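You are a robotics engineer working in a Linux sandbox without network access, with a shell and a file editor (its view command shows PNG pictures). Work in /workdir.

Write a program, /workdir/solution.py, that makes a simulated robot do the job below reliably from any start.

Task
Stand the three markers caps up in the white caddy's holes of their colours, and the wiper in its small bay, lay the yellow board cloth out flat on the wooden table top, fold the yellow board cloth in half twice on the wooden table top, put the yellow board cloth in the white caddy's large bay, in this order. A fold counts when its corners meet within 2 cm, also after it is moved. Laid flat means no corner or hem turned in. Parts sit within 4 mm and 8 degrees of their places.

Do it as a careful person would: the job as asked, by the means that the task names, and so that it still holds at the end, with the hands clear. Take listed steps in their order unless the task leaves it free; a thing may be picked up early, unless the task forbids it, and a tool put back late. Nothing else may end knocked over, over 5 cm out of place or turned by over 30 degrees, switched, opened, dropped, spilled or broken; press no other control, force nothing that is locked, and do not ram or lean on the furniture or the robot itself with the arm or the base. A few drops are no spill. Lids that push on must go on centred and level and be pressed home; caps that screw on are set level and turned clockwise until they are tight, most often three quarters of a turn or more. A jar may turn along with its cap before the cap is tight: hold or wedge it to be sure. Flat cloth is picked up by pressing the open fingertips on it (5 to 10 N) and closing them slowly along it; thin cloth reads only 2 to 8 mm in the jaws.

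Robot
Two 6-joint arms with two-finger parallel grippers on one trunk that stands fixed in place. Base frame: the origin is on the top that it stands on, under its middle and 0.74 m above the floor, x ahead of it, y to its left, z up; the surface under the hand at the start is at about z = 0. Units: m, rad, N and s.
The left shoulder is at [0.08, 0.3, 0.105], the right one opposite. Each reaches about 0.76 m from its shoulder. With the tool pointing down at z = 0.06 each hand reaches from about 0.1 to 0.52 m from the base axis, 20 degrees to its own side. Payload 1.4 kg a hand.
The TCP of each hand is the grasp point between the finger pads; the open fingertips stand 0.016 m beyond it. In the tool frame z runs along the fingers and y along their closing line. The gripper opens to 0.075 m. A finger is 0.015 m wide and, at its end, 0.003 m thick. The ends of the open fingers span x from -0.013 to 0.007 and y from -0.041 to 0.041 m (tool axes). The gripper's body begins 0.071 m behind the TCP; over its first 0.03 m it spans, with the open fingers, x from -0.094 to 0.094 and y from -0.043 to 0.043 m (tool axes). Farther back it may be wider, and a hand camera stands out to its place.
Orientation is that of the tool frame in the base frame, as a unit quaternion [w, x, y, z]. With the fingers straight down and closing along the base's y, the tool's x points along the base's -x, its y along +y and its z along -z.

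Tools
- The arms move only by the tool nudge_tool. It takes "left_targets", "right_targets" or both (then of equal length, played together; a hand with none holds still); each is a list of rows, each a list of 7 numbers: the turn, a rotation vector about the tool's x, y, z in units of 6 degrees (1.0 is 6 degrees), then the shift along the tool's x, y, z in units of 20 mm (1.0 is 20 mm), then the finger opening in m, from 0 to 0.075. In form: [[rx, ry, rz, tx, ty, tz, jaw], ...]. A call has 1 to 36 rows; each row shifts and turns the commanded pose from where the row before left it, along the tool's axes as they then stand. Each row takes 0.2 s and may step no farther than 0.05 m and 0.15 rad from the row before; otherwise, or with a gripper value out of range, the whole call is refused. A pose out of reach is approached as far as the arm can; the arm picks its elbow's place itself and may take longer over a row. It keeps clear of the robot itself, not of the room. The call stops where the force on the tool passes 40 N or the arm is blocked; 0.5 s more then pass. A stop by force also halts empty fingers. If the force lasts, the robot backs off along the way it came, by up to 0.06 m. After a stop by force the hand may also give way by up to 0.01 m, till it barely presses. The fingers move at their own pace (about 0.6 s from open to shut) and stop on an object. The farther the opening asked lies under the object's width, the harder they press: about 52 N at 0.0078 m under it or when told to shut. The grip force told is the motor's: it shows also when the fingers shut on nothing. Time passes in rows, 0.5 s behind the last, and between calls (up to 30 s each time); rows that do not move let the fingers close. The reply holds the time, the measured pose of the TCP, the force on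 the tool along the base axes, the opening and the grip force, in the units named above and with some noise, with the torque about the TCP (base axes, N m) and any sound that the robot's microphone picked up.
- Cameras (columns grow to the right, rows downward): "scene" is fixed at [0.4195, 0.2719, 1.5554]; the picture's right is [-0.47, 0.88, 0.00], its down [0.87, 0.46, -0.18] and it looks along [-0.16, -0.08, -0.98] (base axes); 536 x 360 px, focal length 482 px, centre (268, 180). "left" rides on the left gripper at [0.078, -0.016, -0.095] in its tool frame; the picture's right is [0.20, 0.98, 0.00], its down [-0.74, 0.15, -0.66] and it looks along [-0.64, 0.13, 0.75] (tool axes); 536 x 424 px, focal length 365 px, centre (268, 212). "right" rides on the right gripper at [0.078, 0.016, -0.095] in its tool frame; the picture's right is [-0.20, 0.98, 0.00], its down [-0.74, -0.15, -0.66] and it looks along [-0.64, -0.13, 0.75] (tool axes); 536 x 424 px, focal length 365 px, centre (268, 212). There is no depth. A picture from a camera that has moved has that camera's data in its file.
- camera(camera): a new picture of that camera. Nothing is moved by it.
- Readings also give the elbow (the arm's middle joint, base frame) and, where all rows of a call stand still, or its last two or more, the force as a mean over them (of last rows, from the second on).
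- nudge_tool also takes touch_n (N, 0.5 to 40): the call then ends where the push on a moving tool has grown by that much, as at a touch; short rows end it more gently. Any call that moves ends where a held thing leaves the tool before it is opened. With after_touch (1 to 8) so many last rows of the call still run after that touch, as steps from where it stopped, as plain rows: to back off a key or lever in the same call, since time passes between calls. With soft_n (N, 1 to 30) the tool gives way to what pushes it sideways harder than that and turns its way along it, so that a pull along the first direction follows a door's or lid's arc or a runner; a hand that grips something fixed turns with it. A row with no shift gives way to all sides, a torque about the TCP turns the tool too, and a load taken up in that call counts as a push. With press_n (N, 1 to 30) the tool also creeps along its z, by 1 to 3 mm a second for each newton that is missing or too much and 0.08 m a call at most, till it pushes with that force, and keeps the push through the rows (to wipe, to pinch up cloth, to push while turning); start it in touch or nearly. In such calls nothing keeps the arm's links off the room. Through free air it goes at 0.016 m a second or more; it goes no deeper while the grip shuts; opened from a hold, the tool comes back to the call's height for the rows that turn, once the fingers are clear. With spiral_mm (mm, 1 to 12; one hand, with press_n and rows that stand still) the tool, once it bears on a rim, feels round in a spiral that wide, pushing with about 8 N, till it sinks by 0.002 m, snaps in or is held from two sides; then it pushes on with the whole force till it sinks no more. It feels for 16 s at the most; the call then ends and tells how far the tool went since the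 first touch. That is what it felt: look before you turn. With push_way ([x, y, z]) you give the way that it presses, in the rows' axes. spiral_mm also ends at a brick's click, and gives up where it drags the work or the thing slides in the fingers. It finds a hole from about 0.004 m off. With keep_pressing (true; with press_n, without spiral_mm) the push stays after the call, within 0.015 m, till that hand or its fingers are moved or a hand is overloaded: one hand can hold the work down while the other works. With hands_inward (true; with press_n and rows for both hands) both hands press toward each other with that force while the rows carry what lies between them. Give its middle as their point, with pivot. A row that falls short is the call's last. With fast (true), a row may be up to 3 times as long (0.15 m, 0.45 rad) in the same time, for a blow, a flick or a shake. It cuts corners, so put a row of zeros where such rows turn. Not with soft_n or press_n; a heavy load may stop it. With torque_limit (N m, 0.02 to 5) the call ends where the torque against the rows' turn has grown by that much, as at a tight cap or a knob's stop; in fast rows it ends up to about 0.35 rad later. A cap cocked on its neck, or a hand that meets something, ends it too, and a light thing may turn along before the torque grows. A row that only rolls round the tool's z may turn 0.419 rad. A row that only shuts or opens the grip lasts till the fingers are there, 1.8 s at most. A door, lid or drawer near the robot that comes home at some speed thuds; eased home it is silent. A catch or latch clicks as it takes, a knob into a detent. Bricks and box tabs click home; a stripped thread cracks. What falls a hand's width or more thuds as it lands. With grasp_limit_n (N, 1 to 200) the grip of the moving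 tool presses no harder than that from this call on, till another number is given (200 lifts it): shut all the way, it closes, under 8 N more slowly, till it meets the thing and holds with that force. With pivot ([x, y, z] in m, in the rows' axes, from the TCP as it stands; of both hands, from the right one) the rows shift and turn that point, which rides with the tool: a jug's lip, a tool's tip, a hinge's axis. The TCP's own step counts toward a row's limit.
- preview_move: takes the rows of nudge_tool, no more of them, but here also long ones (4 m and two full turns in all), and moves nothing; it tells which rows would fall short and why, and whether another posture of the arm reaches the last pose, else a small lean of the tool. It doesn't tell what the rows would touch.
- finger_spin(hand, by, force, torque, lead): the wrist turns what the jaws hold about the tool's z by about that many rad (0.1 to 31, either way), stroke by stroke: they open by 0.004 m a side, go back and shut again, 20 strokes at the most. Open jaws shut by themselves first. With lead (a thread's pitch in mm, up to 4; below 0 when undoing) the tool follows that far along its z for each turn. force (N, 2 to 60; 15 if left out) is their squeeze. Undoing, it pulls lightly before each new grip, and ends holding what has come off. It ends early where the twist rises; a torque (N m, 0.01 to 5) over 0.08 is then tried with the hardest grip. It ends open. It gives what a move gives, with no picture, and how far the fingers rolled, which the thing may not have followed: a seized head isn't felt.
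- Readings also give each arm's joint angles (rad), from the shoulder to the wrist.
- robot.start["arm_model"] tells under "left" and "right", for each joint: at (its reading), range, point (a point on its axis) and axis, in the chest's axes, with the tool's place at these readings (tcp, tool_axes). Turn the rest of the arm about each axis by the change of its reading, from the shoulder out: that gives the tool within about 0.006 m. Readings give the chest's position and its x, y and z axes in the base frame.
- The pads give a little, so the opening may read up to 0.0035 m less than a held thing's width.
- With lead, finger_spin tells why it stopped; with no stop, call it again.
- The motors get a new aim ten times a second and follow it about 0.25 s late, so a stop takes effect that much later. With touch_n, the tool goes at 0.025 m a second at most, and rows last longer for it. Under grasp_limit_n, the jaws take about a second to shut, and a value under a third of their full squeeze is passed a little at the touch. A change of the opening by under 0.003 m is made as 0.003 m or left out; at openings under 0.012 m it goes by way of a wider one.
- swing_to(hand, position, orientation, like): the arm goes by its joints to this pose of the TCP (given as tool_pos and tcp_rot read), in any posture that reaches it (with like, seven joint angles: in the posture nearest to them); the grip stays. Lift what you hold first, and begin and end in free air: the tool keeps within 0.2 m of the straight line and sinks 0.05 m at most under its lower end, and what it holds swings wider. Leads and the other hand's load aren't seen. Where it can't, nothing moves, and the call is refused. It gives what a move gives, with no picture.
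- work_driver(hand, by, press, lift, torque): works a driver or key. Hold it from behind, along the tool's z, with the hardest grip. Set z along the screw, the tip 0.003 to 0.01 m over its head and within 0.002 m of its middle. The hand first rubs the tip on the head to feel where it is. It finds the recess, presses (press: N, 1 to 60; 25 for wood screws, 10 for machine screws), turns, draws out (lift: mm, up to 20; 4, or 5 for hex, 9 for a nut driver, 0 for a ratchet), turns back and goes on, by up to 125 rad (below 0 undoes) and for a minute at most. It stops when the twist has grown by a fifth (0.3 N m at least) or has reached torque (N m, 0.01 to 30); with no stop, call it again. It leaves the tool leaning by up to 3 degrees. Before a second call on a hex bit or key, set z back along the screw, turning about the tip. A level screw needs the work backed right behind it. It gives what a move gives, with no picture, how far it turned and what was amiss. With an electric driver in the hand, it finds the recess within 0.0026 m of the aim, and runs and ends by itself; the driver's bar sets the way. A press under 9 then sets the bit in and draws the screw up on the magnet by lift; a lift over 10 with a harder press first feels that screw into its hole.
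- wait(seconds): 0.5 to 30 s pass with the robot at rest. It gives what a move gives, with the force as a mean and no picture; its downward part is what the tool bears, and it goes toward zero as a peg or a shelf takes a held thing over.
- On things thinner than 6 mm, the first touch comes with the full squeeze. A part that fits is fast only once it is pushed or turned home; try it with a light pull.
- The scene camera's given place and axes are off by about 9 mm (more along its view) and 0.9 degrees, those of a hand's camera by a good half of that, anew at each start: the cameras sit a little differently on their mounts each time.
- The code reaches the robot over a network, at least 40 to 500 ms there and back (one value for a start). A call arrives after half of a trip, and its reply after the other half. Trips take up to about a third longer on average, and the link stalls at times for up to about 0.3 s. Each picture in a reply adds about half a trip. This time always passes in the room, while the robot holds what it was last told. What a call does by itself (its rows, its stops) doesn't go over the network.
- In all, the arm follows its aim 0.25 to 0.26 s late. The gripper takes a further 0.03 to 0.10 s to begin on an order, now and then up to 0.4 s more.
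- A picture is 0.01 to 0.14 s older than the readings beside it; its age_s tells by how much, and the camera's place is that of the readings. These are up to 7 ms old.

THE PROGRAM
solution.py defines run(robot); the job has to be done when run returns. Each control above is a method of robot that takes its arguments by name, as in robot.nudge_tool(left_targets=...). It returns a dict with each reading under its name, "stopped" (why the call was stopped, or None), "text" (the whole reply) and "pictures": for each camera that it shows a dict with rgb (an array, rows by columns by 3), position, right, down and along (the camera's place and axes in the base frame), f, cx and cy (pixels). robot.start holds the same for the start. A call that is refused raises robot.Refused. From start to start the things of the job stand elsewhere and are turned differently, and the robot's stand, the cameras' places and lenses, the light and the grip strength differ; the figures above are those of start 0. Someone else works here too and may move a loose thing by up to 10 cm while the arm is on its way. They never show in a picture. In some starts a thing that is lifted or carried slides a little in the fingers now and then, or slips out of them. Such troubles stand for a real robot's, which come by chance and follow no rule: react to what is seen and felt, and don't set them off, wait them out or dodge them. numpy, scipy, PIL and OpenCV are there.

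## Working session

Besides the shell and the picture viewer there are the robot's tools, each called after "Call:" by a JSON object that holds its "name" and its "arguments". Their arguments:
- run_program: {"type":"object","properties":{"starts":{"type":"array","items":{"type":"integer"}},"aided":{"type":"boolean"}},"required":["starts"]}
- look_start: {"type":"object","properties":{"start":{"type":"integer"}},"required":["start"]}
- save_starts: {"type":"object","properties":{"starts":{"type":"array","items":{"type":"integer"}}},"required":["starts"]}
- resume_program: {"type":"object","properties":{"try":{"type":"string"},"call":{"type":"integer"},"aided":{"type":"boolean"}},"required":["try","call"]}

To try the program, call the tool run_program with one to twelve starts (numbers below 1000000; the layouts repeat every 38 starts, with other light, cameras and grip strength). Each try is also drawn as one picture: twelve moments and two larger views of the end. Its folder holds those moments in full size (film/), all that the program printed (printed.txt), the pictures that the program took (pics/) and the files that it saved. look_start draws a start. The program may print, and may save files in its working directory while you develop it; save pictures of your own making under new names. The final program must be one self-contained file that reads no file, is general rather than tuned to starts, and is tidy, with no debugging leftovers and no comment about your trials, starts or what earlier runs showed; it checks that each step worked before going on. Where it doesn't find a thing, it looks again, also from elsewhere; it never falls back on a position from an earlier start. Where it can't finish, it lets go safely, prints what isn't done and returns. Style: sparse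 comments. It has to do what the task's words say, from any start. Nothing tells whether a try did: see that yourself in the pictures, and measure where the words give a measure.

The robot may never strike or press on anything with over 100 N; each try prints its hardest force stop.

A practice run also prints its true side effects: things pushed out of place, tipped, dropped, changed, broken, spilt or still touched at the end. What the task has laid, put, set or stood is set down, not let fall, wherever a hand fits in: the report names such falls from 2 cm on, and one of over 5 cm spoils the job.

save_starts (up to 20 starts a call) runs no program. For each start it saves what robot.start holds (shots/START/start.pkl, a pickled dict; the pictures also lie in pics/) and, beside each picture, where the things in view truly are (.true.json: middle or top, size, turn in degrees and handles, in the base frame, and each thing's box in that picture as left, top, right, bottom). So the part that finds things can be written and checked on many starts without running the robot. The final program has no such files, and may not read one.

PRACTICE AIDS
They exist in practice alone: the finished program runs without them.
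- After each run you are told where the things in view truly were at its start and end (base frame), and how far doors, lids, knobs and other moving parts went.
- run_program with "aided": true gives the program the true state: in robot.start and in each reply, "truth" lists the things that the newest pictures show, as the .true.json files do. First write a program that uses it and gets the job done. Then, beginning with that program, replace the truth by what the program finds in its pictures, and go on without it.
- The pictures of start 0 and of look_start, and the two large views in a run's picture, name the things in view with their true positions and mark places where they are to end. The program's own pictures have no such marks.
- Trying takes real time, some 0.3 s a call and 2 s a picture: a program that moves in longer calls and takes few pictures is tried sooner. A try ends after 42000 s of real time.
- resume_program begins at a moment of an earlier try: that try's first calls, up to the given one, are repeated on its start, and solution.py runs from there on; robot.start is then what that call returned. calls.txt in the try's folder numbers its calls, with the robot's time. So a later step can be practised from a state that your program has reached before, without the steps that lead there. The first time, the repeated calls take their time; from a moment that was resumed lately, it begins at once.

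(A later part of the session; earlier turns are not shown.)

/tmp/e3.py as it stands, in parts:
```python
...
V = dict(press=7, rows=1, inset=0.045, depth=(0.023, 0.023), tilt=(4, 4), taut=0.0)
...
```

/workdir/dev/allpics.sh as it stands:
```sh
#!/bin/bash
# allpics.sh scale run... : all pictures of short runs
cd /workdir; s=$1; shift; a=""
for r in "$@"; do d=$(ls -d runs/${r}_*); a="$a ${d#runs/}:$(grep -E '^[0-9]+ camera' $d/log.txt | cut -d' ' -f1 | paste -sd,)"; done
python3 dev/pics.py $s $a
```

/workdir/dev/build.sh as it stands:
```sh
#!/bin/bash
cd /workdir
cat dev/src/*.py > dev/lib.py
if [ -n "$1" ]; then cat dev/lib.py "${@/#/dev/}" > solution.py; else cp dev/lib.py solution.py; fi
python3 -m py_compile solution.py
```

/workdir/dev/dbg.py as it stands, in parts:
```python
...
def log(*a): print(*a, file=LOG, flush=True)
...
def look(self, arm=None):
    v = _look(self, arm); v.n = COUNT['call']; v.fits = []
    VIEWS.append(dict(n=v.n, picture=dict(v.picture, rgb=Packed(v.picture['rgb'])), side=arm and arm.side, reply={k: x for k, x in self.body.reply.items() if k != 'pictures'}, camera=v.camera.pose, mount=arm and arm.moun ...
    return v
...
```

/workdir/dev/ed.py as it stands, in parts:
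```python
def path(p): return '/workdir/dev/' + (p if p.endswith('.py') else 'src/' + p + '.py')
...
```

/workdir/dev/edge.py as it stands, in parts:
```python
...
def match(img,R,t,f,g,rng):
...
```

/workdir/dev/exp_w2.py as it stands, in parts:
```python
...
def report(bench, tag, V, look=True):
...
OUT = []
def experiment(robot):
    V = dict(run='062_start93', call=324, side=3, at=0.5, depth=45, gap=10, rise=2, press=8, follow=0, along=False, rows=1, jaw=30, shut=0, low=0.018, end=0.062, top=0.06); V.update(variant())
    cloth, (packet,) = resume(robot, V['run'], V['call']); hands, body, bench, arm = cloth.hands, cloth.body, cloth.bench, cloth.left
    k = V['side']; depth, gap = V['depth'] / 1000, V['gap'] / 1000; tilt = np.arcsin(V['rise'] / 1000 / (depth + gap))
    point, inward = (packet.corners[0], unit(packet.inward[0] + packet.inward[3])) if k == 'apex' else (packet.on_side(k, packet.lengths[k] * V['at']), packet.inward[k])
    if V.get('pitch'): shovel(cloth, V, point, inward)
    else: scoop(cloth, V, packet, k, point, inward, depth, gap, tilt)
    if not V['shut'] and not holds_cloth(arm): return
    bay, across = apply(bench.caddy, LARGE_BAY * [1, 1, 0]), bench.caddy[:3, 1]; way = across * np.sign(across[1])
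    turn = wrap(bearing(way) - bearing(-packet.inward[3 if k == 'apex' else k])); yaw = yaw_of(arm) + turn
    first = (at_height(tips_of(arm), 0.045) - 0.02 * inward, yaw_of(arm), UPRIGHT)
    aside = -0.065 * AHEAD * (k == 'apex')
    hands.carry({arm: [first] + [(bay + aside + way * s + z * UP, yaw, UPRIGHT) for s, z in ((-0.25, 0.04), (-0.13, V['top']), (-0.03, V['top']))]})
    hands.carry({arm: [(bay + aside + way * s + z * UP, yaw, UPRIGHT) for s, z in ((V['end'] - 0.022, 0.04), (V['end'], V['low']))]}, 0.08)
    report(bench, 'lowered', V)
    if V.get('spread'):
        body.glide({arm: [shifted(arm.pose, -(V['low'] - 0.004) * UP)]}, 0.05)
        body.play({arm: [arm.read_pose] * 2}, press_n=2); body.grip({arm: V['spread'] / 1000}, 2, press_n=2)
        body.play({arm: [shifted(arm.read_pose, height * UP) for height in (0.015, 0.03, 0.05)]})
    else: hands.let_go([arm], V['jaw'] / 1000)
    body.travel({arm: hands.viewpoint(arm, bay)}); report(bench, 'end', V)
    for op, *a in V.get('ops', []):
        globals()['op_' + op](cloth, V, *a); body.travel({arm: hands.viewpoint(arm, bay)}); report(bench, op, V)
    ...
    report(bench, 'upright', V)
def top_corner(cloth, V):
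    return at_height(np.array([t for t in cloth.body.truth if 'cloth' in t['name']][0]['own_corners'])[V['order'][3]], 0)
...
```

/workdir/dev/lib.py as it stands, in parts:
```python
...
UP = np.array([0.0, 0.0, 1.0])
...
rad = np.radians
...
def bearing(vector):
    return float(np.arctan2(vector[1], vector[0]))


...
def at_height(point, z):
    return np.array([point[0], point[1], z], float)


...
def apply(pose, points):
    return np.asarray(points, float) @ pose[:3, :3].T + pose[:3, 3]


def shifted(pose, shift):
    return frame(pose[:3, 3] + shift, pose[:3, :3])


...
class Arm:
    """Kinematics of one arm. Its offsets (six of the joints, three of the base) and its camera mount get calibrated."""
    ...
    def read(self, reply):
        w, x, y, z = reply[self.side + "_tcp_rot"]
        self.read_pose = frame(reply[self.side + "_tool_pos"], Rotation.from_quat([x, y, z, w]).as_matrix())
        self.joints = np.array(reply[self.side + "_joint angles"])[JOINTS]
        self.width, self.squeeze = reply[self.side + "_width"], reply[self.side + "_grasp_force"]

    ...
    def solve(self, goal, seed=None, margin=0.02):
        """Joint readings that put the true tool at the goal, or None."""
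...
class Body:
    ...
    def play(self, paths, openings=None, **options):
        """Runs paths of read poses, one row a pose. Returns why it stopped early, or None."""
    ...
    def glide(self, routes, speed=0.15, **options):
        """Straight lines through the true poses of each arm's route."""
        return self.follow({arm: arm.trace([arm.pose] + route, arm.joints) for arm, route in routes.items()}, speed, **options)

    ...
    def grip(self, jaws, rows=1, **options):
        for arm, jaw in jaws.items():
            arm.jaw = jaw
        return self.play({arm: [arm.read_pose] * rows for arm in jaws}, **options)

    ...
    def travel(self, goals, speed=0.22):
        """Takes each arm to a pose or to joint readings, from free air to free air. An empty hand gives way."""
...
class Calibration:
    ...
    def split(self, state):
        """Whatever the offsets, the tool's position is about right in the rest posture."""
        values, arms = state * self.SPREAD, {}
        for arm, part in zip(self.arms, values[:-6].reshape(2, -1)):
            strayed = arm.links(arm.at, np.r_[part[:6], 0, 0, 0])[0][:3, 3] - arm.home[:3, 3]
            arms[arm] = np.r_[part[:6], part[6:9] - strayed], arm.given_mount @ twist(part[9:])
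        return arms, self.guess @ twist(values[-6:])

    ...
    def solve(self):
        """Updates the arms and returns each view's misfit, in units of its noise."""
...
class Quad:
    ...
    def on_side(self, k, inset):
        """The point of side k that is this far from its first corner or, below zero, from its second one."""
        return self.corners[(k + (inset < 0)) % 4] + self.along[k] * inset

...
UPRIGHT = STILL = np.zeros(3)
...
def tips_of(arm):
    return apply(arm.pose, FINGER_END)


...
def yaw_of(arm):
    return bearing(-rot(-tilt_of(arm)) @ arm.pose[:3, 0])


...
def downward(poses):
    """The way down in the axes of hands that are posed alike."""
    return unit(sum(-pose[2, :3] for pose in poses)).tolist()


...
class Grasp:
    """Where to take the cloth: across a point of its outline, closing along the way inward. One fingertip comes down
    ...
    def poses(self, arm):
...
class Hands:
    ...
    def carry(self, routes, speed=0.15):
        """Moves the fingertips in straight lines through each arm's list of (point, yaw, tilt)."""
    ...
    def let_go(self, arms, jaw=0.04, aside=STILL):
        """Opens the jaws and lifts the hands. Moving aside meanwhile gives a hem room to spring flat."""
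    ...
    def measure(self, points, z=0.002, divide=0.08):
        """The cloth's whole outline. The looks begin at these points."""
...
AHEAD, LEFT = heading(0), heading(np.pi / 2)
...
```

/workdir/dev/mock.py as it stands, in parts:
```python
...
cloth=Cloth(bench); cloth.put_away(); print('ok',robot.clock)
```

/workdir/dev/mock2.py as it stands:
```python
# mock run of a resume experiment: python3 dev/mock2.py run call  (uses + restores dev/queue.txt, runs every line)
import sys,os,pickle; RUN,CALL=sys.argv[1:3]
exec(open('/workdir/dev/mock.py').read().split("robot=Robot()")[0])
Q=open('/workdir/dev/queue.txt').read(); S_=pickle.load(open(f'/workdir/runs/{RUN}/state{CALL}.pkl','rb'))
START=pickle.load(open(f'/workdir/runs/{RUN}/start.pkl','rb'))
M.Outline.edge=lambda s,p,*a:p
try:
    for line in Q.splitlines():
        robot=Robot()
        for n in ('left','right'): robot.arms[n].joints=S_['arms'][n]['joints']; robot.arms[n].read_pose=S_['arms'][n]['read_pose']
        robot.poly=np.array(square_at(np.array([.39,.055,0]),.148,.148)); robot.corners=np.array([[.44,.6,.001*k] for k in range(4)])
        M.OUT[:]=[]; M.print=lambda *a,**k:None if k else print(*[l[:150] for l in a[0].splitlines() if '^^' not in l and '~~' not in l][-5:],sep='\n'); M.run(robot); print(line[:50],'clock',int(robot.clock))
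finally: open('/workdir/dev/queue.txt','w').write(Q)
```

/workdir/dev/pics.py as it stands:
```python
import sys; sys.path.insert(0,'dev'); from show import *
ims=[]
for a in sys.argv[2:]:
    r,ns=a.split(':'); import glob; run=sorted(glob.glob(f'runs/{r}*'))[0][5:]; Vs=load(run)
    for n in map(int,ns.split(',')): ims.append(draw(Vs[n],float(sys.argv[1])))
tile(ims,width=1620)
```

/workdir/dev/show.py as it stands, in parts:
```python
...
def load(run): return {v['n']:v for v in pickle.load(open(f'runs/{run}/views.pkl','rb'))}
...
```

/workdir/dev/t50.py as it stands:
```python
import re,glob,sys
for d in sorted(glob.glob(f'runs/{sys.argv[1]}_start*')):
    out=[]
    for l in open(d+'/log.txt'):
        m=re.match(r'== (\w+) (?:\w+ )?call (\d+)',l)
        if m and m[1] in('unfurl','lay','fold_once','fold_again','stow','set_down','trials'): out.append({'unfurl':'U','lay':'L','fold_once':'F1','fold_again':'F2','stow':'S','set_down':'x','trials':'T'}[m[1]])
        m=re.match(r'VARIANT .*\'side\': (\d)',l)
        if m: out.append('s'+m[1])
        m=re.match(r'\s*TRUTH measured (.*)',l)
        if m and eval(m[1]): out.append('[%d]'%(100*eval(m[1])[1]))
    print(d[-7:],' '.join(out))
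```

```bash
cd /workdir; python3 - <<'E'
s=open('dev/exp_w2.py').read()
s=s.replace("    bay, across = apply(","    if V.get('tries'): return open_edge(cloth, V)\n    bay, across = apply(")
s=s.replace("def top_corner",'''def open_edge(cloth, V):
    hands, body, bench, arm = cloth.hands, cloth.body, cloth.bench, cloth.left; yaw = yaw_of(arm)
    hands.carry({arm: [((0.37, y, z), yaw, UPRIGHT) for y, z in ((0.2, 0.1), (0.22, 0.16), (0.21, 0.13), (0.15, 0.07), (0.09, 0.03), (0.075, 0.015))]}, 0.12)
    hands.let_go([arm], 0.03)
    for x, pitch, force, opening in V['tries']:
        quad = hands.measure([np.array([0.37, 0.17, 0])], 0.004, -0.1).quad(AHEAD); report(bench, 'lies', V, False)
        point, inward = quad.on_side(3, x / 1000), quad.inward[3]; arm.jaw = opening / 1000
        pose = next(Grasp(point, inward, arm.jaw - 0.012, 0.012, rad(90 - pitch), yaw=bearing(inward) + np.pi / 2).poses(arm))
        body.travel({arm: shifted(pose, 0.03 * UP)}); body.glide({arm: [shifted(pose, 0.012 * UP), shifted(pose, 0.002 * UP)]}, 0.05)
        press = dict(press_n=force, push_way=downward([pose])); body.grip({arm: arm.jaw}, 2, **press); bench.look(arm)
        body.play({arm: [shifted(arm.read_pose, inward * 0.036 * min(k, 7) / 7) for k in range(1, 9)]}, **press); bench.look(arm)
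        body.play({arm: [shifted(arm.read_pose, 0.003 * UP)] * 4}, [0.75, 0.5, 0.25, 0]); body.grip({arm: 0.0}); bench.look(arm)
        OUT.append('pitch %d press %d w%.1f' % (pitch, force, arm.width * 1000))
        body.grip({arm: 0.02}); body.glide({arm: [shifted(arm.pose, -0.045 * inward), shifted(arm.pose, -0.05 * inward + 0.05 * UP)]}, 0.08)
def top_corner''')
open('dev/exp_w2.py','w').write(s)
E
dev/build.sh dbg.py dbgc.py exp_w2.py
cat > dev/queue.txt <<'E'
pitch=22, open=50, depth=26, gap=12, press=2, sink=5, tries=[(35, 22, 2, 50), (110, 22, 10, 50), (35, 12, 6, 70), (110, 35, 6, 40)]
E
python3 dev/mock2.py 062_start93 324 2>&1 | cut -c1-200 | head -30
```

```text
pitch=22, open=50, depth=26, gap=12, press=2, sink clock 108
```

Call:
{"name": "resume_program", "arguments": {"try": "062_start93", "call": 327, "aided": true}}

```text
start 93: the program ran to its end; ended at 507 s after 33 calls; force stops 0; side effects: none; picture: runs/072_start93/film.png
truly, at the start (base frame, m): red board marker middle [0.368, 0.292, 0.01], turned 93.0 degrees; green board marker middle [0.416, 0.364, 0.01], turned 91.0 degrees; blue board marker middle [0.379, 0.43, 0.01], turned 102.0 degrees; orange board wiper middle [0.362, 0.52, 0.015], turned -167.0 degrees; yellow board cloth middle [0.189, 0.436, 0.018], its own corners [[0.189, 0.353, 0.001], [0.083, 0.466, 0.002], [0.147, 0.486, 0.019], [0.291, 0.414, 0.001]], 29% lying open; wooden table top top [0.151, 0.035, 0.0], turned 90.0 degrees; white caddy's large bay top [0.36, 0.665, 0.005], turned 90.0 degrees; blue t-shirt middle [0.267, -0.162, 0.025], its own corners (two of the hem, then the upper outer ends) [[0.353, -0.161, 0.002], [0.269, -0.129, 0.014], [0.29, -0.261, 0.001], [0.283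, -0.088, 0.001]], the middle of its top edge [0.201, -0.249, 0.003], 19% lying open; folded blue t-shirt middle [0.315, -0.532, 0.031], turned 91.0 degrees; folded blue t-shirt middle [0.307, -0.537, 0.01], turned 89.0 degrees; white caddy middle [0.303, 0.665, 0.025], turned 90.0 degrees
truly, at the end (base frame, m): red board marker middle [0.171, 0.605, 0.072], turned 0.0 degrees; green board marker middle [0.171, 0.666, 0.072], turned -3.0 degrees; blue board marker middle [0.17, 0.726, 0.072], turned -2.0 degrees; orange board wiper middle [0.228, 0.666, 0.02], turned -90.0 degrees; yellow board cloth middle [0.367, 0.11, 0.005], its own corners [[0.438, 0.167, 0.005], [0.44, 0.176, 0.019], [0.439, 0.148, 0.015], [0.435, 0.161, 0.001]], 26% lying open; wooden table top top [0.151, 0.035, 0.0], turned 90.0 degrees; white caddy's large bay top [0.359, 0.665, 0.005], turned 90.0 degrees; blue t-shirt middle [0.267, -0.162, 0.025], its own corners (two of the hem, then the upper outer ends) [[0.353, -0.161, 0.002], [0.269, -0.129, 0.014], [0.29, -0.261, 0.001], [0.283, -0.088, 0.001]], the middle of its top edge [0.201, -0.249, 0.003], 19% lying open; folded blue t-shirt middle [0.315, -0.532, 0.031], turned 91.0 degrees; folded blue t-shirt middle [0.307, -0.537, 0.01], turned 89.0 degrees
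before  327 FR 459 -19  1|NR   2   5  2 NL   3   0  9 FL   3   6 13 max 14 top 14
under   332 FR 459 -19  1|NR   2   5  2 NL   3  -1  9 FL   3   5 13 max 14 top 21 from [0, 11, 3] went [9, -33, 0]
shut    335 FR 459 -19  1|NR   2   5  2 NL   3   0  9 FL   3   6 13 max 14 top 29 w5.8
upright 337 FR 459  24  1|NR   2   5  2 NL   3  -1  8 FL   3   5 13 max 14 top 65
lies    346 FR 440 190  6|NR   1  -3 -4 NL   0  -4 -5 FL   5 -17 -5 max 18 top 18
pitch 22 press 2 w5.0
^^^^^^^^^^^^^^^^^^^^^^^^^^^^^^^^^^^^
  File "solution.py", line 1707, in look_at
    self.body.travel(postures)
    ~~~~~~~~~~~~~~~~^^^^^^^^^^
  File "solution.py", line 393, in travel
    plans.append(self.rehearse(legs))
                 ~~~~~~~~~~~~~^^^^^^
  File "solution.py", line 370, in rehearse
    routes = {arm: self.passage(arm, now[arm], goal) for arm, goal in leg.items()}
                   ~~~~~~~~~~~~^^^^^^^^^^^^^^^^^^^^^
  File "solution.py", line 358, in passage
    up, down = self.rise(arm, start), self.rise(arm, goal)[::-1]
               ~~~~~~~~~^^^^^^^^^^^^
  File "solution.py", line 352, in rise
    pose = arm.within_reach(shifted(start, UP * height), route[-1], margin=0.0)
  File "solution.py", line 221, in within_reach
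    raise Setback(f"the {self.side} hand cannot reach {np.round(goal[:3, 3], 2)}")
<run_path>.Setback: the left hand cannot reach [0.41 0.22 0.16]
```

```bash
cd /workdir; dev/allpics.sh 0.5 072
```

```text
(no output)
```

View /workdir/view/a.png

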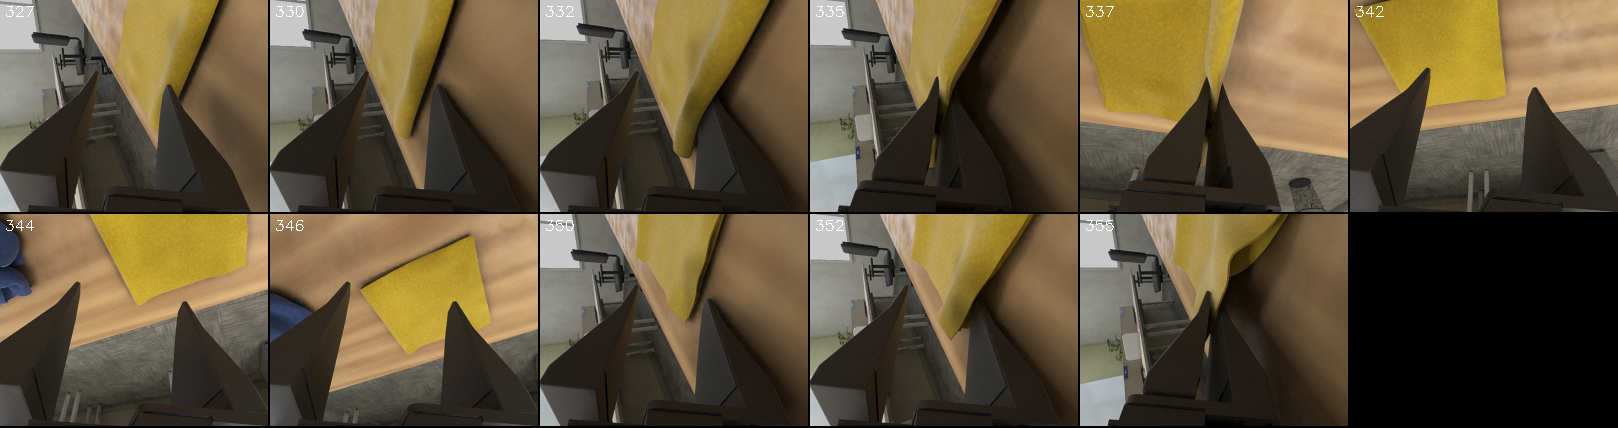

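```bash
cd /workdir; python3 - <<'E'
s=open('dev/exp_w2.py').read()
s=s.replace("for k in range(1, 9)]}, **press); bench.look(arm)","for k in range(1, 9)]}, **press); report(bench, 'in', V)")
s=s.replace("shifted(arm.pose, -0.05 * inward + 0.05 * UP)]}, 0.08)\n","shifted(arm.pose, -0.05 * inward + 0.03 * UP)]}, 0.08)\n        hands.carry({arm: [(at_height(tips_of(arm), 0.08), yaw_of(arm), UPRIGHT)]})\n")
s=s.replace("hands.measure([np.array([0.37, 0.17, 0])]","hands.measure([np.array([0.36, 0.12, 0])]")
open('dev/exp_w2.py','w').write(s)
E
dev/build.sh dbg.py dbgc.py exp_w2.py
cat > dev/queue.txt <<'E'
pitch=22, open=50, depth=26, gap=12, press=2, sink=5, tries=[(110, 22, 2, 50), (75, 15, 6, 65), (35, 22, 10, 50), (110, 32, 6, 40)]
E
python3 dev/mock2.py 062_start93 324 2>&1 | cut -c1-200 | head -30
```

```text
pitch=22, open=50, depth=26, gap=12, press=2, sink clock 107
```

Call:
{"name": "resume_program", "arguments": {"try": "062_start93", "call": 327, "aided": true}}

```text
start 93: the program ran to its end; ended at 487 s after 22 calls; force stops 0; side effects: none; picture: runs/073_start93/film.png
truly, at the start (base frame, m): red board marker middle [0.368, 0.292, 0.01], turned 93.0 degrees; green board marker middle [0.416, 0.364, 0.01], turned 91.0 degrees; blue board marker middle [0.379, 0.43, 0.01], turned 102.0 degrees; orange board wiper middle [0.362, 0.52, 0.015], turned -167.0 degrees; yellow board cloth middle [0.189, 0.436, 0.018], its own corners [[0.189, 0.353, 0.001], [0.083, 0.466, 0.002], [0.147, 0.486, 0.019], [0.291, 0.414, 0.001]], 29% lying open; wooden table top top [0.151, 0.035, 0.0], turned 90.0 degrees; white caddy's large bay top [0.36, 0.665, 0.005], turned 90.0 degrees; blue t-shirt middle [0.267, -0.162, 0.025],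 its own corners (two of the hem, then the upper outer ends) [[0.353, -0.161, 0.002], [0.269, -0.129, 0.014], [0.29, -0.261, 0.001], [0.283, -0.088, 0.001]], the middle of its top edge [0.201, -0.249, 0.003], 19% lying open; folded blue t-shirt middle [0.315, -0.532, 0.031], turned 91.0 degrees; folded blue t-shirt middle [0.307, -0.537, 0.01], turned 89.0 degrees; white caddy middle [0.303, 0.665, 0.025], turned 90.0 degrees
truly, at the end (base frame, m): red board marker middle [0.171, 0.605, 0.072], turned 0.0 degrees; green board marker middle [0.171, 0.666, 0.072], turned -3.0 degrees; blue board marker middle [0.17, 0.726, 0.072], turned -2.0 degrees; orange board wiper middle [0.228, 0.666, 0.02], turned -90.0 degrees; yellow board cloth middle [0.369, 0.12, 0.004], its own corners [[0.441, 0.19, 0.001], [0.439, 0.194, 0.004], [0.445, 0.174, 0.001], [0.438, 0.185, 0.001]], 26% lying open; white caddy's large bay top [0.359, 0.665, 0.005], turned 90.0 degrees; blue t-shirt middle [0.267, -0.162, 0.025], its own corners (two of the hem, then the upper outer ends) [[0.353, -0.161, 0.002], [0.269, -0.129, 0.014], [0.29, -0.261, 0.001], [0.283, -0.088, 0.001]], the middle of its top edge [0.201, -0.249, 0.003], 19% lying open; folded blue t-shirt middle [0.315, -0.532, 0.031], turned 91.0 degrees; folded blue t-shirt middle [0.307, -0.537, 0.01], turned 89.0 degrees
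before  327 FR 459 -19  1|NR   2   5  2 NL   3   0  9 FL   3   6 13 max 14 top 14
under   332 FR 459 -19  1|NR   2   5  2 NL   3  -1  9 FL   3   5 13 max 14 top 21 from [1, 12, 3] went [6, -36, 0]
shut    335 FR 459 -20  1|NR   2   4  2 NL   3  -1  9 FL   3   5 13 max 14 top 33 w4.0
upright 337 FR 455  19  1|NR   2   5  2 NL   2  -1  8 FL   3   4 13 max 13 top 63
lies    346 FR 439 194  4|NR   2  -4 -3 NL  -1  -9 -3 FL   6 -20 -3 max 21 top 22
de({arm: [shifted(pose, 0.012 * UP), shifted(pose, 0.002 * UP)]}, 0.05)
    ~~~~~~~~~~~^^^^^^^^^^^^^^^^^^^^^^^^^^^^^^^^^
  File "solution.py", line 393, in travel
    plans.append(self.rehearse(legs))
                 ~~~~~~~~~~~~~^^^^^^
  File "solution.py", line 370, in rehearse
    routes = {arm: self.passage(arm, now[arm], goal) for arm, goal in leg.items()}
                   ~~~~~~~~~~~~^^^^^^^^^^^^^^^^^^^^^
  File "solution.py", line 358, in passage
    up, down = self.rise(arm, start), self.rise(arm, goal)[::-1]
                                      ~~~~~~~~~^^^^^^^^^^^
  File "solution.py", line 352, in rise
    pose = arm.within_reach(shifted(start, UP * height), route[-1], margin=0.0)
  File "solution.py", line 221, in within_reach
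    raise Setback(f"the {self.side} hand cannot reach {np.round(goal[:3, 3], 2)}")
<run_path>.Setback: the left hand cannot reach [0.34 0.22 0.15]
```

```bash
cd /workdir; dev/allpics.sh 0.5 073
```

```text
(no output)
```

```bash
cd /workdir; python3 dev/t50.py 061 | cut -c1-330; python3 dev/t66.py 061 | cut -c1-200 | head -50
```

```text
start70 [28] U L [75] L [95] [97] L [99] [100] F1 [52] F2 [27] S [28] U x x
start71 [28] U L [80] L [98] [100] F1 [51] F2 [26] U x [23] U L [70] L x
start72 [28] U L [70] L [86] x [86] x [86] U x [22] U L [81] L [98] [98] F1 [52] F2 x
start73 [28] U L x [60] U L [39] U L [54] U L x
start74 [28] U L [73] L [86] L [98] [99] L [97] [99] F1 [51] F2 [27] U x x
start75 [28] U L [68] L [89] L [98] [99] F1 [52] F2 [27] U x x
start76 [28] U L [78] L [96] [97] F1 [51] F2 [27] U x [21] U L [88] L x
start77 [28] U L [78] L [97] [99] L [93] [99] L [99] [100] F1 x
start78 [28] U L [50] U L [55] U L [61] U L [73] U L x
start79 [28] U L [81] L [97] [100] F1 [51] F2 x [46] U L [60] U L [63] U L x
start80 [28] U L [79] L [97] [99] F1 [51] F2 [27] U x [22] U L [96] L [99] [100] F1 [50] F2 [26] U L x
start81 [28] U L [68] L [86] L [97] [100] F1 [51] F2 [27] S [27] U x [26] U x x
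70 unf span 239 dL 30 dR 14 low:  466 134 119 | 546 267  71 => 0.75 NL  212 283  15 NR  198  19  10 FR  427  82   1 FL  452 273   7
70 spr span 173 dL 43 dR 50 low:  583  34  98 | 550 203  71 => 0.95 NL  171 249   1 NR  173 -16  12 FR  455 -35   1 FL  465 260   5
70 spr span 212 dL 39 dR 44 low:  475 -13  80 | 521 270  61 => 0.99 NL  189 262  18 NR  220 -19   1 FR  510  15  -7 FL  474 306   1
71 unf span 240 dL 44 dR 3 low:  596  21 157 | 483 228  83 => 0.80 NL  240 283   4 NR  218   9   3 FR  362 -61   1 FL  468 217   1
71 spr span 211 dL 27 dR 29 low:  530   2  81 | 494 268 101 => 0.98 NL  189 264  14 NR  182 -15   1 FR  476 -28   1 FL  481 265   1
71 unf span 234 dL 49 dR 16 low:  581   5 187 | 530 203  71 => 0.70 NL  198 278  17 NR  201  27   3 FR  312 -55   8 FL  451 206   1
72 unf span 244 dL 43 dR 9 low:  577 -37 155 | 520 232  89 => 0.70 NL  220 280   4 NR  233  14  14 FR  398  67   3 FL  446 250   1
72 spr span 185 dL 23 dR 16 low:  491  97  78 | 474 263  89 => 0.86 NL  196 250  23 NR  205  36   2 FR  498  50   1 FL  474 287   1
72 unf span 246 dL 43 dR 11 low:  441  91 123 | 508 276  83 => 0.81 NL  230 288   9 NR  195  30  31 FR  432 -17   1 FL  457 276   2
72 spr span 212 dL 21 dR 21 low:  520   8  90 | 499 234  69 => 0.98 NL  203 261   4 NR  182 -13   1 FR  471 -47   1 FL  499 248   1
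73 unf span 242 dL 20 dR 1 low:  542 251 365 | 570 277 364 => 0.39 NL  192  23  17 NR  186  41  15 FR  203 264  20 FL  241 281  20
73 unf span 195 dL 29 dR 4 low:  525 231 152 | 567 226  93 => 0.54 NL  228 234   9 NR  134  63   1 FR  380 214   1 FL  439 236  17
74 unf span 246 dL 32 dR 5 low:  459  83 112 | 553 265  79 => 0.73 NL  223 282   7 NR  199  20  11 FR  433  45   1 FL  457 287   5
74 spr span 164 dL 11 dR 24 low:  625  53  92 | 593 221  83 => 0.86 NL  228 261  19 NR  203  20  28 FR  462 -27   1 FL  467 269   5
74 spr span 218 dL 22 dR 35 low:  602   8  72 | 575 284  77 => 0.98 NL  183 269  13 NR  217 -11   1 FR  506  21   2 FL  469 312   4
74 spr span 204 dL 25 dR 17 low:  563  -4  54 | 563 260  74 => 0.97 NL  180 260   1 NR  172 -10   1 FR  466 -37   1 FL  474 257   1
75 unf span 244 dL 44 dR 20 low:  440  42 127 | 502 278  90 => 0.68 NL  214 292   1 NR  214  18  16 FR  417  94   1 FL  436 282   1
75 spr span 187 dL 63 dR 42 low:  584  30 104 | 520 217  77 => 0.89 NL  181 280   6 NR  257   9  18 FR  455 -27   2 FL  467 270   1
75 spr span 217 dL 27 dR 22 low:  556  -3  83 | 510 243  63 => 0.98 NL  205 262   2 NR  185 -17   1 FR  477 -42   1 FL  497 254   1
76 unf span 246 dL 42 dR 12 low:  518 -23 101 | 509 246  59 => 0.78 NL  225 275   2 NR  232  27   5 FR  416 -26   1 FL  464 266   5
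76 spr span 214 dL 24 dR 35 low:  480  -6  95 | 514 264  84 => 0.96 NL  198 275  25 NR  195  -3   1 FR  481   4   1 FL  468 299   1
76 unf span 239 dL 33 dR 7 low:  563  -9 124 | 578 271  71 => 0.88 NL  178 299  19 NR  185  23  13 FR  413  -2   3 FL  461 291   1
77 unf span 238 dL 58 dR 31 low:  569 -24 144 | 527 192  60 => 0.78 NL  217 280   9 NR  218  10  10 FR  397 -37   1 FL  440 232  26
77 spr span 197 dL 50 dR 40 low:  535   2  81 | 510 221  41 => 0.97 NL  233 230   1 NR  220 -12   1 FR  513  -2  -2 FL  505 290   1
77 spr span 210 dL 14 dR 41 low:  522 -28  73 | 551 241  58 => 0.93 NL  184 254   1 NR  209 -23  15 FR  436 -69   1 FL  470 209  26
77 spr span 210 dL 42 dR 30 low:  546 -44  78 | 546 202  42 => 0.99 NL  196 258   5 NR  175 -31   9 FR  464 -57   1 FL  483 221  26
78 unf span 199 dL 42 dR 9 low:  566 248 196 | 520 215  73 => 0.50 NL  183 262   1 NR  214  50   7 FR  337 258   1 FL  462 216   6
78 unf span 217 dL 40 dR 9 low:  529 232 181 | 540 231  67 => 0.55 NL  200 270   1 NR  223  59   7 FR  369 216   1 FL  461 235   3
78 unf span 198 dL 36 dR 22 low:  537 186 160 | 545 191  66 => 0.61 NL  185 267   1 NR  107  86   6 FR  383 180   1 FL  467 192   3
78 unf span 245 dL 38 dR 18 low:  473 100 116 | 569 255  56 => 0.73 NL  199 281  21 NR  218  18  32 FR  432 114   1 FL  472 262   3
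79 unf span 242 dL 46 dR 24 low:  573   2 114 | 562 271  84 => 0.81 NL  167 280  18 NR  235  20   3 FR  413 -16   1 FL  448 278   1
79 spr span 219 dL 23 dR 29 low:  528   2  74 | 532 254  75 => 0.97 NL  206 261  22 NR  206 -19   1 FR  500 -14   1 FL  487 281   3
79 unf span 214 dL 42 dR 13 low:  464 168 167 | 550 239  79 => 0.60 NL  170 274   1 NR  237  71  13 FR  374 210   1 FL  460 240   1
79 unf span 208 dL 36 dR 5 low:  503  78 137 | 517 225  60 => 0.63 NL  177 268   1 NR  176  58  42 FR  410  56   1 FL  469 265   1
80 unf span 241 dL 41 dR 5 low:  592  -1 152 | 477 242  93 => 0.79 NL  220 289  14 NR  215  11   3 FR  366 -49   1 FL  454 236   1
80 spr span 211 dL 27 dR 35 low:  559  13  69 | 547 272  82 => 0.97 NL  200 263  23 NR  212 -16   4 FR  505   2   0 FL  479 296   1
80 unf span 244 dL 2 dR 12 low:  583  29  93 | 532 262  70 => 0.96 NL  183 270  13 NR  198   9   3 FR  473  -4   1 FL  459 289   8
80 spr span 214 dL 37 dR 22 low:  564 -33  70 | 592 257  68 => 0.99 NL  212 269   1 NR  180  -6  20 FR  456 -63   1 FL  499 228   5
81 unf span 244 dL 49 dR 9 low:  476 105 131 | 585 231  72 => 0.68 NL  233 273   4 NR  190  11   1 FR  400 129   1 FL  467 234   9
81 spr span 185 dL 48 dR 57 low:  531  15  80 | 591 243  88 => 0.86 NL  243 250   6 NR  222 -26   4 FR  426 -75   1 FL  475 215   7
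81 spr span 217 dL 27 dR 32 low:  496  -4  67 | 524 282  82 => 0.97 NL  187 259  15 NR  211 -19   1 FR  505   7   1 FL  468 301   1
```

```bash
cd /workdir; cat > dev/t69.py <<'E'
# quad just before fold_once vs truth + result
import re,glob,sys,numpy as np
for d in sorted(sum([glob.glob(f'runs/{r}_start*') for r in sys.argv[1].split(',')],[])):
    L=open(d+'/log.txt').read().splitlines(); q=None; row=None; nth=0; order=None
    for l in L:
        if l.startswith('  quad'): q=l
        if l.startswith('== '):
            if row: print(row); row=None
            if l.startswith('== fold_once'):
                nth+=1; m=re.match(r'  quad (\S+) \[\[.*\]\] (\[.*?\]) dents (\[.*?\]) blunts (\[.*?\]) (.*)',q)
                row='%s/%d %s len%s d%d b%d sk%d'%(d[5:8]+'s'+d.split('start')[1],nth,m[1],np.array(eval(m[2])),max(eval(m[3])),max(eval(m[4])),max(map(int,m[5].strip('[]').split())))
        m=re.match(r'\s*TRUTH ([\w ]+?) (\[.*)',l)
        if m and eval(m[2]) and row:
            t=eval(m[2]); C=np.array(t[0])
            if m[1]=='FLAT':
                o=np.argsort(C[:,0]); order=sorted(o[:2],key=lambda k:-C[k,1])+sorted(o[2:],key=lambda k:C[k,1]); P=C[order]
                row+=' | true %s z%s top%d'%(np.linalg.norm(P-np.roll(P,-1,0),axis=1).astype(int),P[:,2],t[2]*1000)
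            if m[1]=='RESULT fold_once' and order is not None: NL,NR,FR,FL=C[order]; row+=' -> L%s R%s'%(NL-FL,NR-FR)
        if row and '!!' in l: row+=l[:40]
    if row: print(row)
E
python3 dev/t69.py 061,062
```

```text
061s70/1 0.99 len[292 279 291 296] d14 b5 sk2
061s71/1 0.98 len[292 293 292 292] d5 b8 sk0
061s72/1 0.97 len[282 286 288 295] d7 b9 sk3
061s74/1 0.99 len[294 291 293 287] d7 b5 sk1
061s75/1 0.99 len[297 290 292 292] d7 b4 sk1
061s76/1 0.95 len[279 287 290 284] d7 b8 sk2
061s77/1 1.00 len[296 287 284 300] d14 b3 sk2  !! put_away time
061s79/1 1.00 len[294 285 293 289] d10 b7 sk1
061s80/1 0.97 len[286 288 293 284] d8 b9 sk2
061s80/2 0.97 len[292 267 286 286] d17 b11 sk4
061s81/1 1.00 len[300 291 295 291] d3 b3 sk1
062s82/1 0.99 len[277 287 287 295] d15 b14 sk3
062s82/2 0.98 len[286 277 286 276] d15 b18 sk5
062s84/1 0.99 len[299 294 287 293] d5 b5 sk2
062s85/1 0.98 len[294 284 289 295] d6 b5 sk2
062s85/2 0.99 len[289 291 292 287] d9 b4 sk2
062s85/3 0.99 len[274 279 291 297] d15 b9 sk5
062s86/1 0.97 len[290 287 288 296] d6 b13 sk2
062s86/2 0.98 len[291 289 292 293] d6 b4 sk1
062s86/3 0.98 len[292 292 289 294] d5 b5 sk2
062s87/1 0.98 len[278 286 282 290] d13 b11 sk4
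062s87/2 0.98 len[274 282 285 288] d18 b15 sk6
062s87/3 0.97 len[279 271 292 282] d17 b17 sk7
062s88/1 0.99 len[293 294 290 297] d5 b4 sk0
062s88/2 0.98 len[291 295 288 298] d6 b5 sk0
062s89/1 0.98 len[290 296 285 287] d8 b4 sk1
062s90/1 0.97 len[278 274 291 291] d14 b15 sk7
062s90/2 0.96 len[287 290 285 288] d10 b10 sk4
062s91/1 0.98 len[289 288 288 293] d9 b3 sk1
062s91/2 0.98 len[293 289 283 289] d9 b5 sk1
062s93/1 0.97 len[282 292 294 272] d20 b15 sk8
062s93/2 0.96 len[288 273 296 297] d15 b4 sk4
062s93/3 0.97 len[289 291 292 289] d5 b4 sk0
062s93/4 0.97 len[292 281 288 281] d12 b14 sk3  !! put_away the cloth could not be fol
```

```bash
cd /workdir; cat > dev/t69.py <<'E'
# quad just before fold_once vs truth + result
import re,glob,sys,numpy as np
for d in sorted(sum([glob.glob(f'runs/{r}_start*') for r in sys.argv[1].split(',')],[])):
    L=open(d+'/log.txt').read().splitlines(); q=None; row=None; nth=0; order=None; last=None
    for l in L:
        if l.startswith('  quad') and not row: q=l
        if l.startswith('== '):
            if row: print(row); row=None
            if l.startswith('== fold_once'):
                nth+=1; m=re.match(r'  quad (\S+) \[\[.*\]\] (\[.*?\]) dents (\[.*?\]) blunts (\[.*?\]) (.*)',q)
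                row='%s/%d %s len%s d%2d b%2d sk%d'%(d[5:8]+'s'+d.split('start')[1],nth,m[1],np.array(eval(m[2])),max(eval(m[3])),max(eval(m[4])),max(map(int,m[5].strip('[]').split())))
                C=np.array(last[0]); o=np.argsort(C[:,0]); order=sorted(o[:2],key=lambda k:-C[k,1])+sorted(o[2:],key=lambda k:C[k,1]); P=C[order]
                row+=' | true %s z%s top%2d'%(np.linalg.norm(P-np.roll(P,-1,0),axis=1).astype(int),P[:,2],last[2]*1000)
        m=re.match(r'\s*TRUTH ([\w ]+?) (\[.*)',l)
        if m and eval(m[2]):
            t=eval(m[2]); C=np.array(t[0])
            if not row: last=t
            if row and m[1]=='measured' and '->' not in row: NL,NR,FR,FL=C[order]; row+=' -> L%s R%s'%(NL-FL,NR-FR)
        if row and l.startswith('  quad') and 'len2' not in row:
            m=re.match(r'  quad (\S+) \[\[.*\]\] (\[.*?\]) dents (\[.*?\])',l); row+=' len2%s'%np.array(eval(m[2])); q=l
        if row and '!!' in l: row+=l[:20]
    if row: print(row)
E
python3 dev/t69.py 061,062
```

```text
061s70/1 0.99 len[292 279 291 296] d14 b 5 sk2 | true [294 293 291 294] z[10  1 -5  1] top10 -> L[-2 -1  2] R[-5  5 10] len2[303 144 287 146]
061s71/1 0.98 len[292 293 292 292] d 5 b 8 sk0 | true [292 295 290 293] z[11  1  1  1] top12 -> L[ 3 -6  1] R[-7 10  3] len2[304 144 292 143]
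061s72/1 0.97 len[282 286 288 295] d 7 b 9 sk3 | true [279 291 296 297] z[1 1 1 1] top13 -> L[-7  1  1] R[3 9 1] len2[301 145 296 146]
061s74/1 0.99 len[294 291 293 287] d 7 b 5 sk1 | true [292 295 293 294] z[1 1 1 1] top 9 -> L[ 2 -2  5] R[-5 13 21] len2[299 150 293 146]
061s75/1 0.99 len[297 290 292 292] d 7 b 4 sk1 | true [294 293 294 294] z[2 1 1 1] top 7 -> L[-6 -2 10] R[-2 10  2] len2[303 145 291 143]
061s76/1 0.95 len[279 287 290 284] d 7 b 8 sk2 | true [284 288 295 283] z[21  1  1  1] top21 -> L[ 2 -3  0] R[-3  0  4] len2[296 145 292 142]
061s77/1 1.00 len[296 287 284 300] d14 b 3 sk2 | true [293 292 279 290] z[ 5  3  1 26] top26  !! put_away time
061s79/1 1.00 len[294 285 293 289] d10 b 7 sk1 | true [293 297 293 289] z[16  1  1  3] top16 -> L[ 6 -7  0] R[-4  0  3] len2[300 141 294 139]
061s80/1 0.97 len[286 288 293 284] d 8 b 9 sk2 | true [288 296 292 284] z[25  4  1  1] top25 -> L[ 1 -2  2] R[-7  0  2] len2[300 141 290 142]
061s80/2 0.97 len[292 267 286 286] d17 b11 sk4 | true [286 280 293 289] z[ 1 20  1  4] top20 -> L[1 4 5] R[22 14  0] len2[304 137 297 147]
061s81/1 1.00 len[300 291 295 291] d 3 b 3 sk1 | true [293 298 293 290] z[7 1 1 1] top 9 -> L[ 4 -9  3] R[-20  -3   2] len2[298 146 296 145]
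062s82/1 0.99 len[277 287 287 295] d15 b14 sk3 | true [288 290 291 297] z[ 1 17  1  1] top17 -> L[-9 -5  4] R[-18  -5   0] len2[310 144 285 146]
062s82/2 0.98 len[286 277 286 276] d15 b18 sk5 | true [280 290 284 279] z[21  7  1  7] top21 -> L[-43   3  20] R[-39  14   4] len2[301 127 291 145]
062s84/1 0.99 len[299 294 287 293] d 5 b 5 sk2 | true [295 295 292 296] z[1 4 1 1] top10 -> L[-2  0  2] R[-2  2  3] len2[299 147 297 145]
062s85/1 0.98 len[294 284 289 295] d 6 b 5 sk2 | true [296 289 290 295] z[5 1 2 1] top 7 -> L[ 5 -3  4] R[-5 -4  1] len2[299 140 299 145]
062s85/2 0.99 len[289 291 292 287] d 9 b 4 sk2 | true [290 297 294 288] z[1 5 2 1] top11 -> L[-11   2   9] R[-4  6 10] len2[298 146 298 143]
062s85/3 0.99 len[274 279 291 297] d15 b 9 sk5 | true [284 286 294 295] z[ 1 21  1  2] top21 -> L[-5  4  2] R[8 9 0] len2[301 150 288 147]
062s86/1 0.97 len[290 287 288 296] d 6 b13 sk2 | true [293 295 288 294] z[9 1 1 1] top 9 -> L[-1  4  1] R[-4  4  9] len2[300 145 297 145]
062s86/2 0.98 len[291 289 292 293] d 6 b 4 sk1 | true [291 294 289 291] z[5 1 1 6] top 6 -> L[ 1 -2  1] R[0 7 6] len2[302 147 293 152]
062s86/3 0.98 len[292 292 289 294] d 5 b 5 sk2 | true [294 296 288 293] z[3 3 7 9] top 9 -> L[ 1 -2  0] R[-1  6  1] len2[298 147 294 149]
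062s87/1 0.98 len[278 286 282 290] d13 b11 sk4 | true [268 285 279 284] z[ 1  1  1 22] top22 -> L[ 32 -19  -8] R[-13  13  19] len2[301 145 265 150]
062s87/2 0.98 len[274 282 285 288] d18 b15 sk6 | true [274 286 286 285] z[1 1 1 9] top15 -> L[ 37 -42 -12] R[-21  -7  19] len2[304 134 295 110]
062s87/3 0.97 len[279 271 292 282] d17 b17 sk7 | true [281 282 281 270] z[ 1 23  1 11] top23 -> L[ 7  6 19] R[26 16  0] len2[293 146 278 144]
062s88/1 0.99 len[293 294 290 297] d 5 b 4 sk0 | true [294 295 291 295] z[1 1 1 1] top 6 -> L[1 1 4] R[0 7 6] len2[301 139 296 144]
062s88/2 0.98 len[291 295 288 298] d 6 b 5 sk0 | true [293 295 289 293] z[2 2 1 8] top11 -> L[-2 -5  2] R[-11   1   5] len2[305 145 291 145]
062s89/1 0.98 len[290 296 285 287] d 8 b 4 sk1 | true [291 295 286 294] z[2 1 1 5] top 9 -> L[ 81 -17  -5] R[ 12 -22   0] len2[295 135 293 180]
062s90/1 0.97 len[278 274 291 291] d14 b15 sk7 | true [267 268 293 292] z[6 1 1 1] top12 -> L[-30 -11   7] R[-52  -9   3] len2[302 132 291 130]
062s90/2 0.96 len[287 290 285 288] d10 b10 sk4 | true [285 294 284 282] z[22  3  2  3] top22 -> L[-25 -39  -1] R[11 12 -2] len2[300 127 291 145]
062s91/1 0.98 len[289 288 288 293] d 9 b 3 sk1 | true [293 294 290 294] z[1 3 1 1] top 7 -> L[ -1 -12   2] R[-1  4  7] len2[298 148 289 143]
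062s91/2 0.98 len[293 289 283 289] d 9 b 5 sk1 | true [295 293 290 294] z[1 2 1 7] top 8 -> L[ 4 -2  3] R[23 18 -1] len2[302 149 274 149]
062s93/1 0.97 len[282 292 294 272] d20 b15 sk8 | true [273 296 290 273] z[31  6  1  1] top31 -> L[0 2 2] R[2 6 3] len2[296 146 290 147]
062s93/2 0.96 len[288 273 296 297] d15 b 4 sk4 | true [290 275 293 297] z[3 2 1 6] top14 -> L[-2  0  2] R[-4 -1  3] len2[301 128 296 143]
062s93/3 0.97 len[289 291 292 289] d 5 b 4 sk0 | true [291 297 290 290] z[2 3 2 1] top 8 -> L[-4  4  0] R[-2  2  6] len2[297 145 296 141]
062s93/4 0.97 len[292 281 288 281] d12 b14 sk3 | true [291 287 284 289] z[ 2 15  6  1] top15  !! put_away the cl
```

```bash
cd /workdir; cat dev/ed.py; cat > /tmp/ik.py <<'E'
import sys,pickle; sys.path.insert(0,'/workdir/dev'); from lib import *
start=pickle.load(open('/workdir/runs/062_start93/start.pkl','rb')); arm=Arm('left',start); print(np.degrees(arm.limits).round().T)
for pitch in (15,22,30):
  for y in (.08,.12,.16,.2,.24,.28,.32):
    row=''
    for x in (.30,.33,.36,.39,.42,.45):
        g=Grasp(np.array([x,y,0]),-LEFT,.038,.012,rad(90-pitch),yaw=0.0); k=[k for k,p in enumerate(g.poses(arm)) if arm.solve(p,margin=.04) is not None and arm.solve(shifted(p,.02*UP),margin=.04) is not None][:1]
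        if k: p=list(g.poses(arm))[k[0]]; row+=' %2d(%4d)'%(k[0],np.degrees(bearing(p[:3,2])))
        else: row+='  -      '
    print(pitch,y,row)
E
python3 /tmp/ik.py
```

```text
def path(p): return '/workdir/dev/' + (p if p.endswith('.py') else 'src/' + p + '.py')
def sub(p,a,b):
    p=path(p); s=open(p).read(); assert s.count(a)==1,(p,a,s.count(a)); open(p,'w').write(s.replace(a,b))
def between(p,a,b,new):
    p=path(p); s=open(p).read(); assert s.count(a)==1,(p,a,s.count(a)); i=s.index(a); j=s.index(b,i) if b else len(s); open(p,'w').write(s[:i]+new+s[j:])
[[-148.  -88.    2.  -88.    2. -118.]
 [ 173.  118.  175.   88.  178.  118.]]
15 0.08   0( -90)  0( -90)  0( -90)  0( -90)  0( -90)  0( -90)
15 0.12   0( -90)  0( -90)  0( -90)  0( -90)  0( -90)  0( -90)
15 0.16   0( -90)  0( -90)  0( -90)  0( -90)  0( -90)  0( -90)
15 0.2   0( -90)  0( -90)  0( -90)  0( -90)  1( -85)  1( -85)
15 0.24   1( -85)  1( -85)  2( -81)  2( -81)  2( -81)  2( -81)
15 0.28   6( -73)  6( -73)  6( -73)  6( -73)  6( -73)  6( -73)
15 0.32  12( -65) 12( -65) 12( -65)  9( -69)  9( -69)  9( -69)
22 0.08   0( -90)  0( -90)  0( -90)  0( -90)  0( -90)  0( -90)
22 0.12   0( -90)  0( -90)  0( -90)  0( -90)  0( -90)  0( -90)
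22 0.16   0( -90)  0( -90)  0( -90)  0( -90)  0( -90)  0( -90)
22 0.2   0( -90)  0( -90)  0( -90)  0( -90)  0( -90)  0( -90)
22 0.24   0( -90)  0( -90)  0( -90)  0( -90)  1( -85)  1( -85)
22 0.28   1( -85)  1( -85)  2( -81)  2( -81)  2( -81)  2( -81)
22 0.32   3( -77)  3( -77)  3( -77)  6( -72)  6( -72)  6( -72)
30 0.08   0( -90)  0( -90)  0( -90)  0( -90)  0( -90)  0( -90)
30 0.12   0( -90)  0( -90)  0( -90)  0( -90)  0( -90)  0( -90)
30 0.16   0( -90)  0( -90)  0( -90)  0( -90)  0( -90)  0( -90)
30 0.2   0( -90)  0( -90)  0( -90)  0( -90)  0( -90)  0( -90)
30 0.24   0( -90)  0( -90)  0( -90)  0( -90)  0( -90)  0( -90)
30 0.28   0( -90)  0( -90)  0( -90)  0( -90)  1( -85)  1( -85)
30 0.32   1( -85)  1( -85)  1( -85)  2( -80)  2( -80)  3( -76)
```

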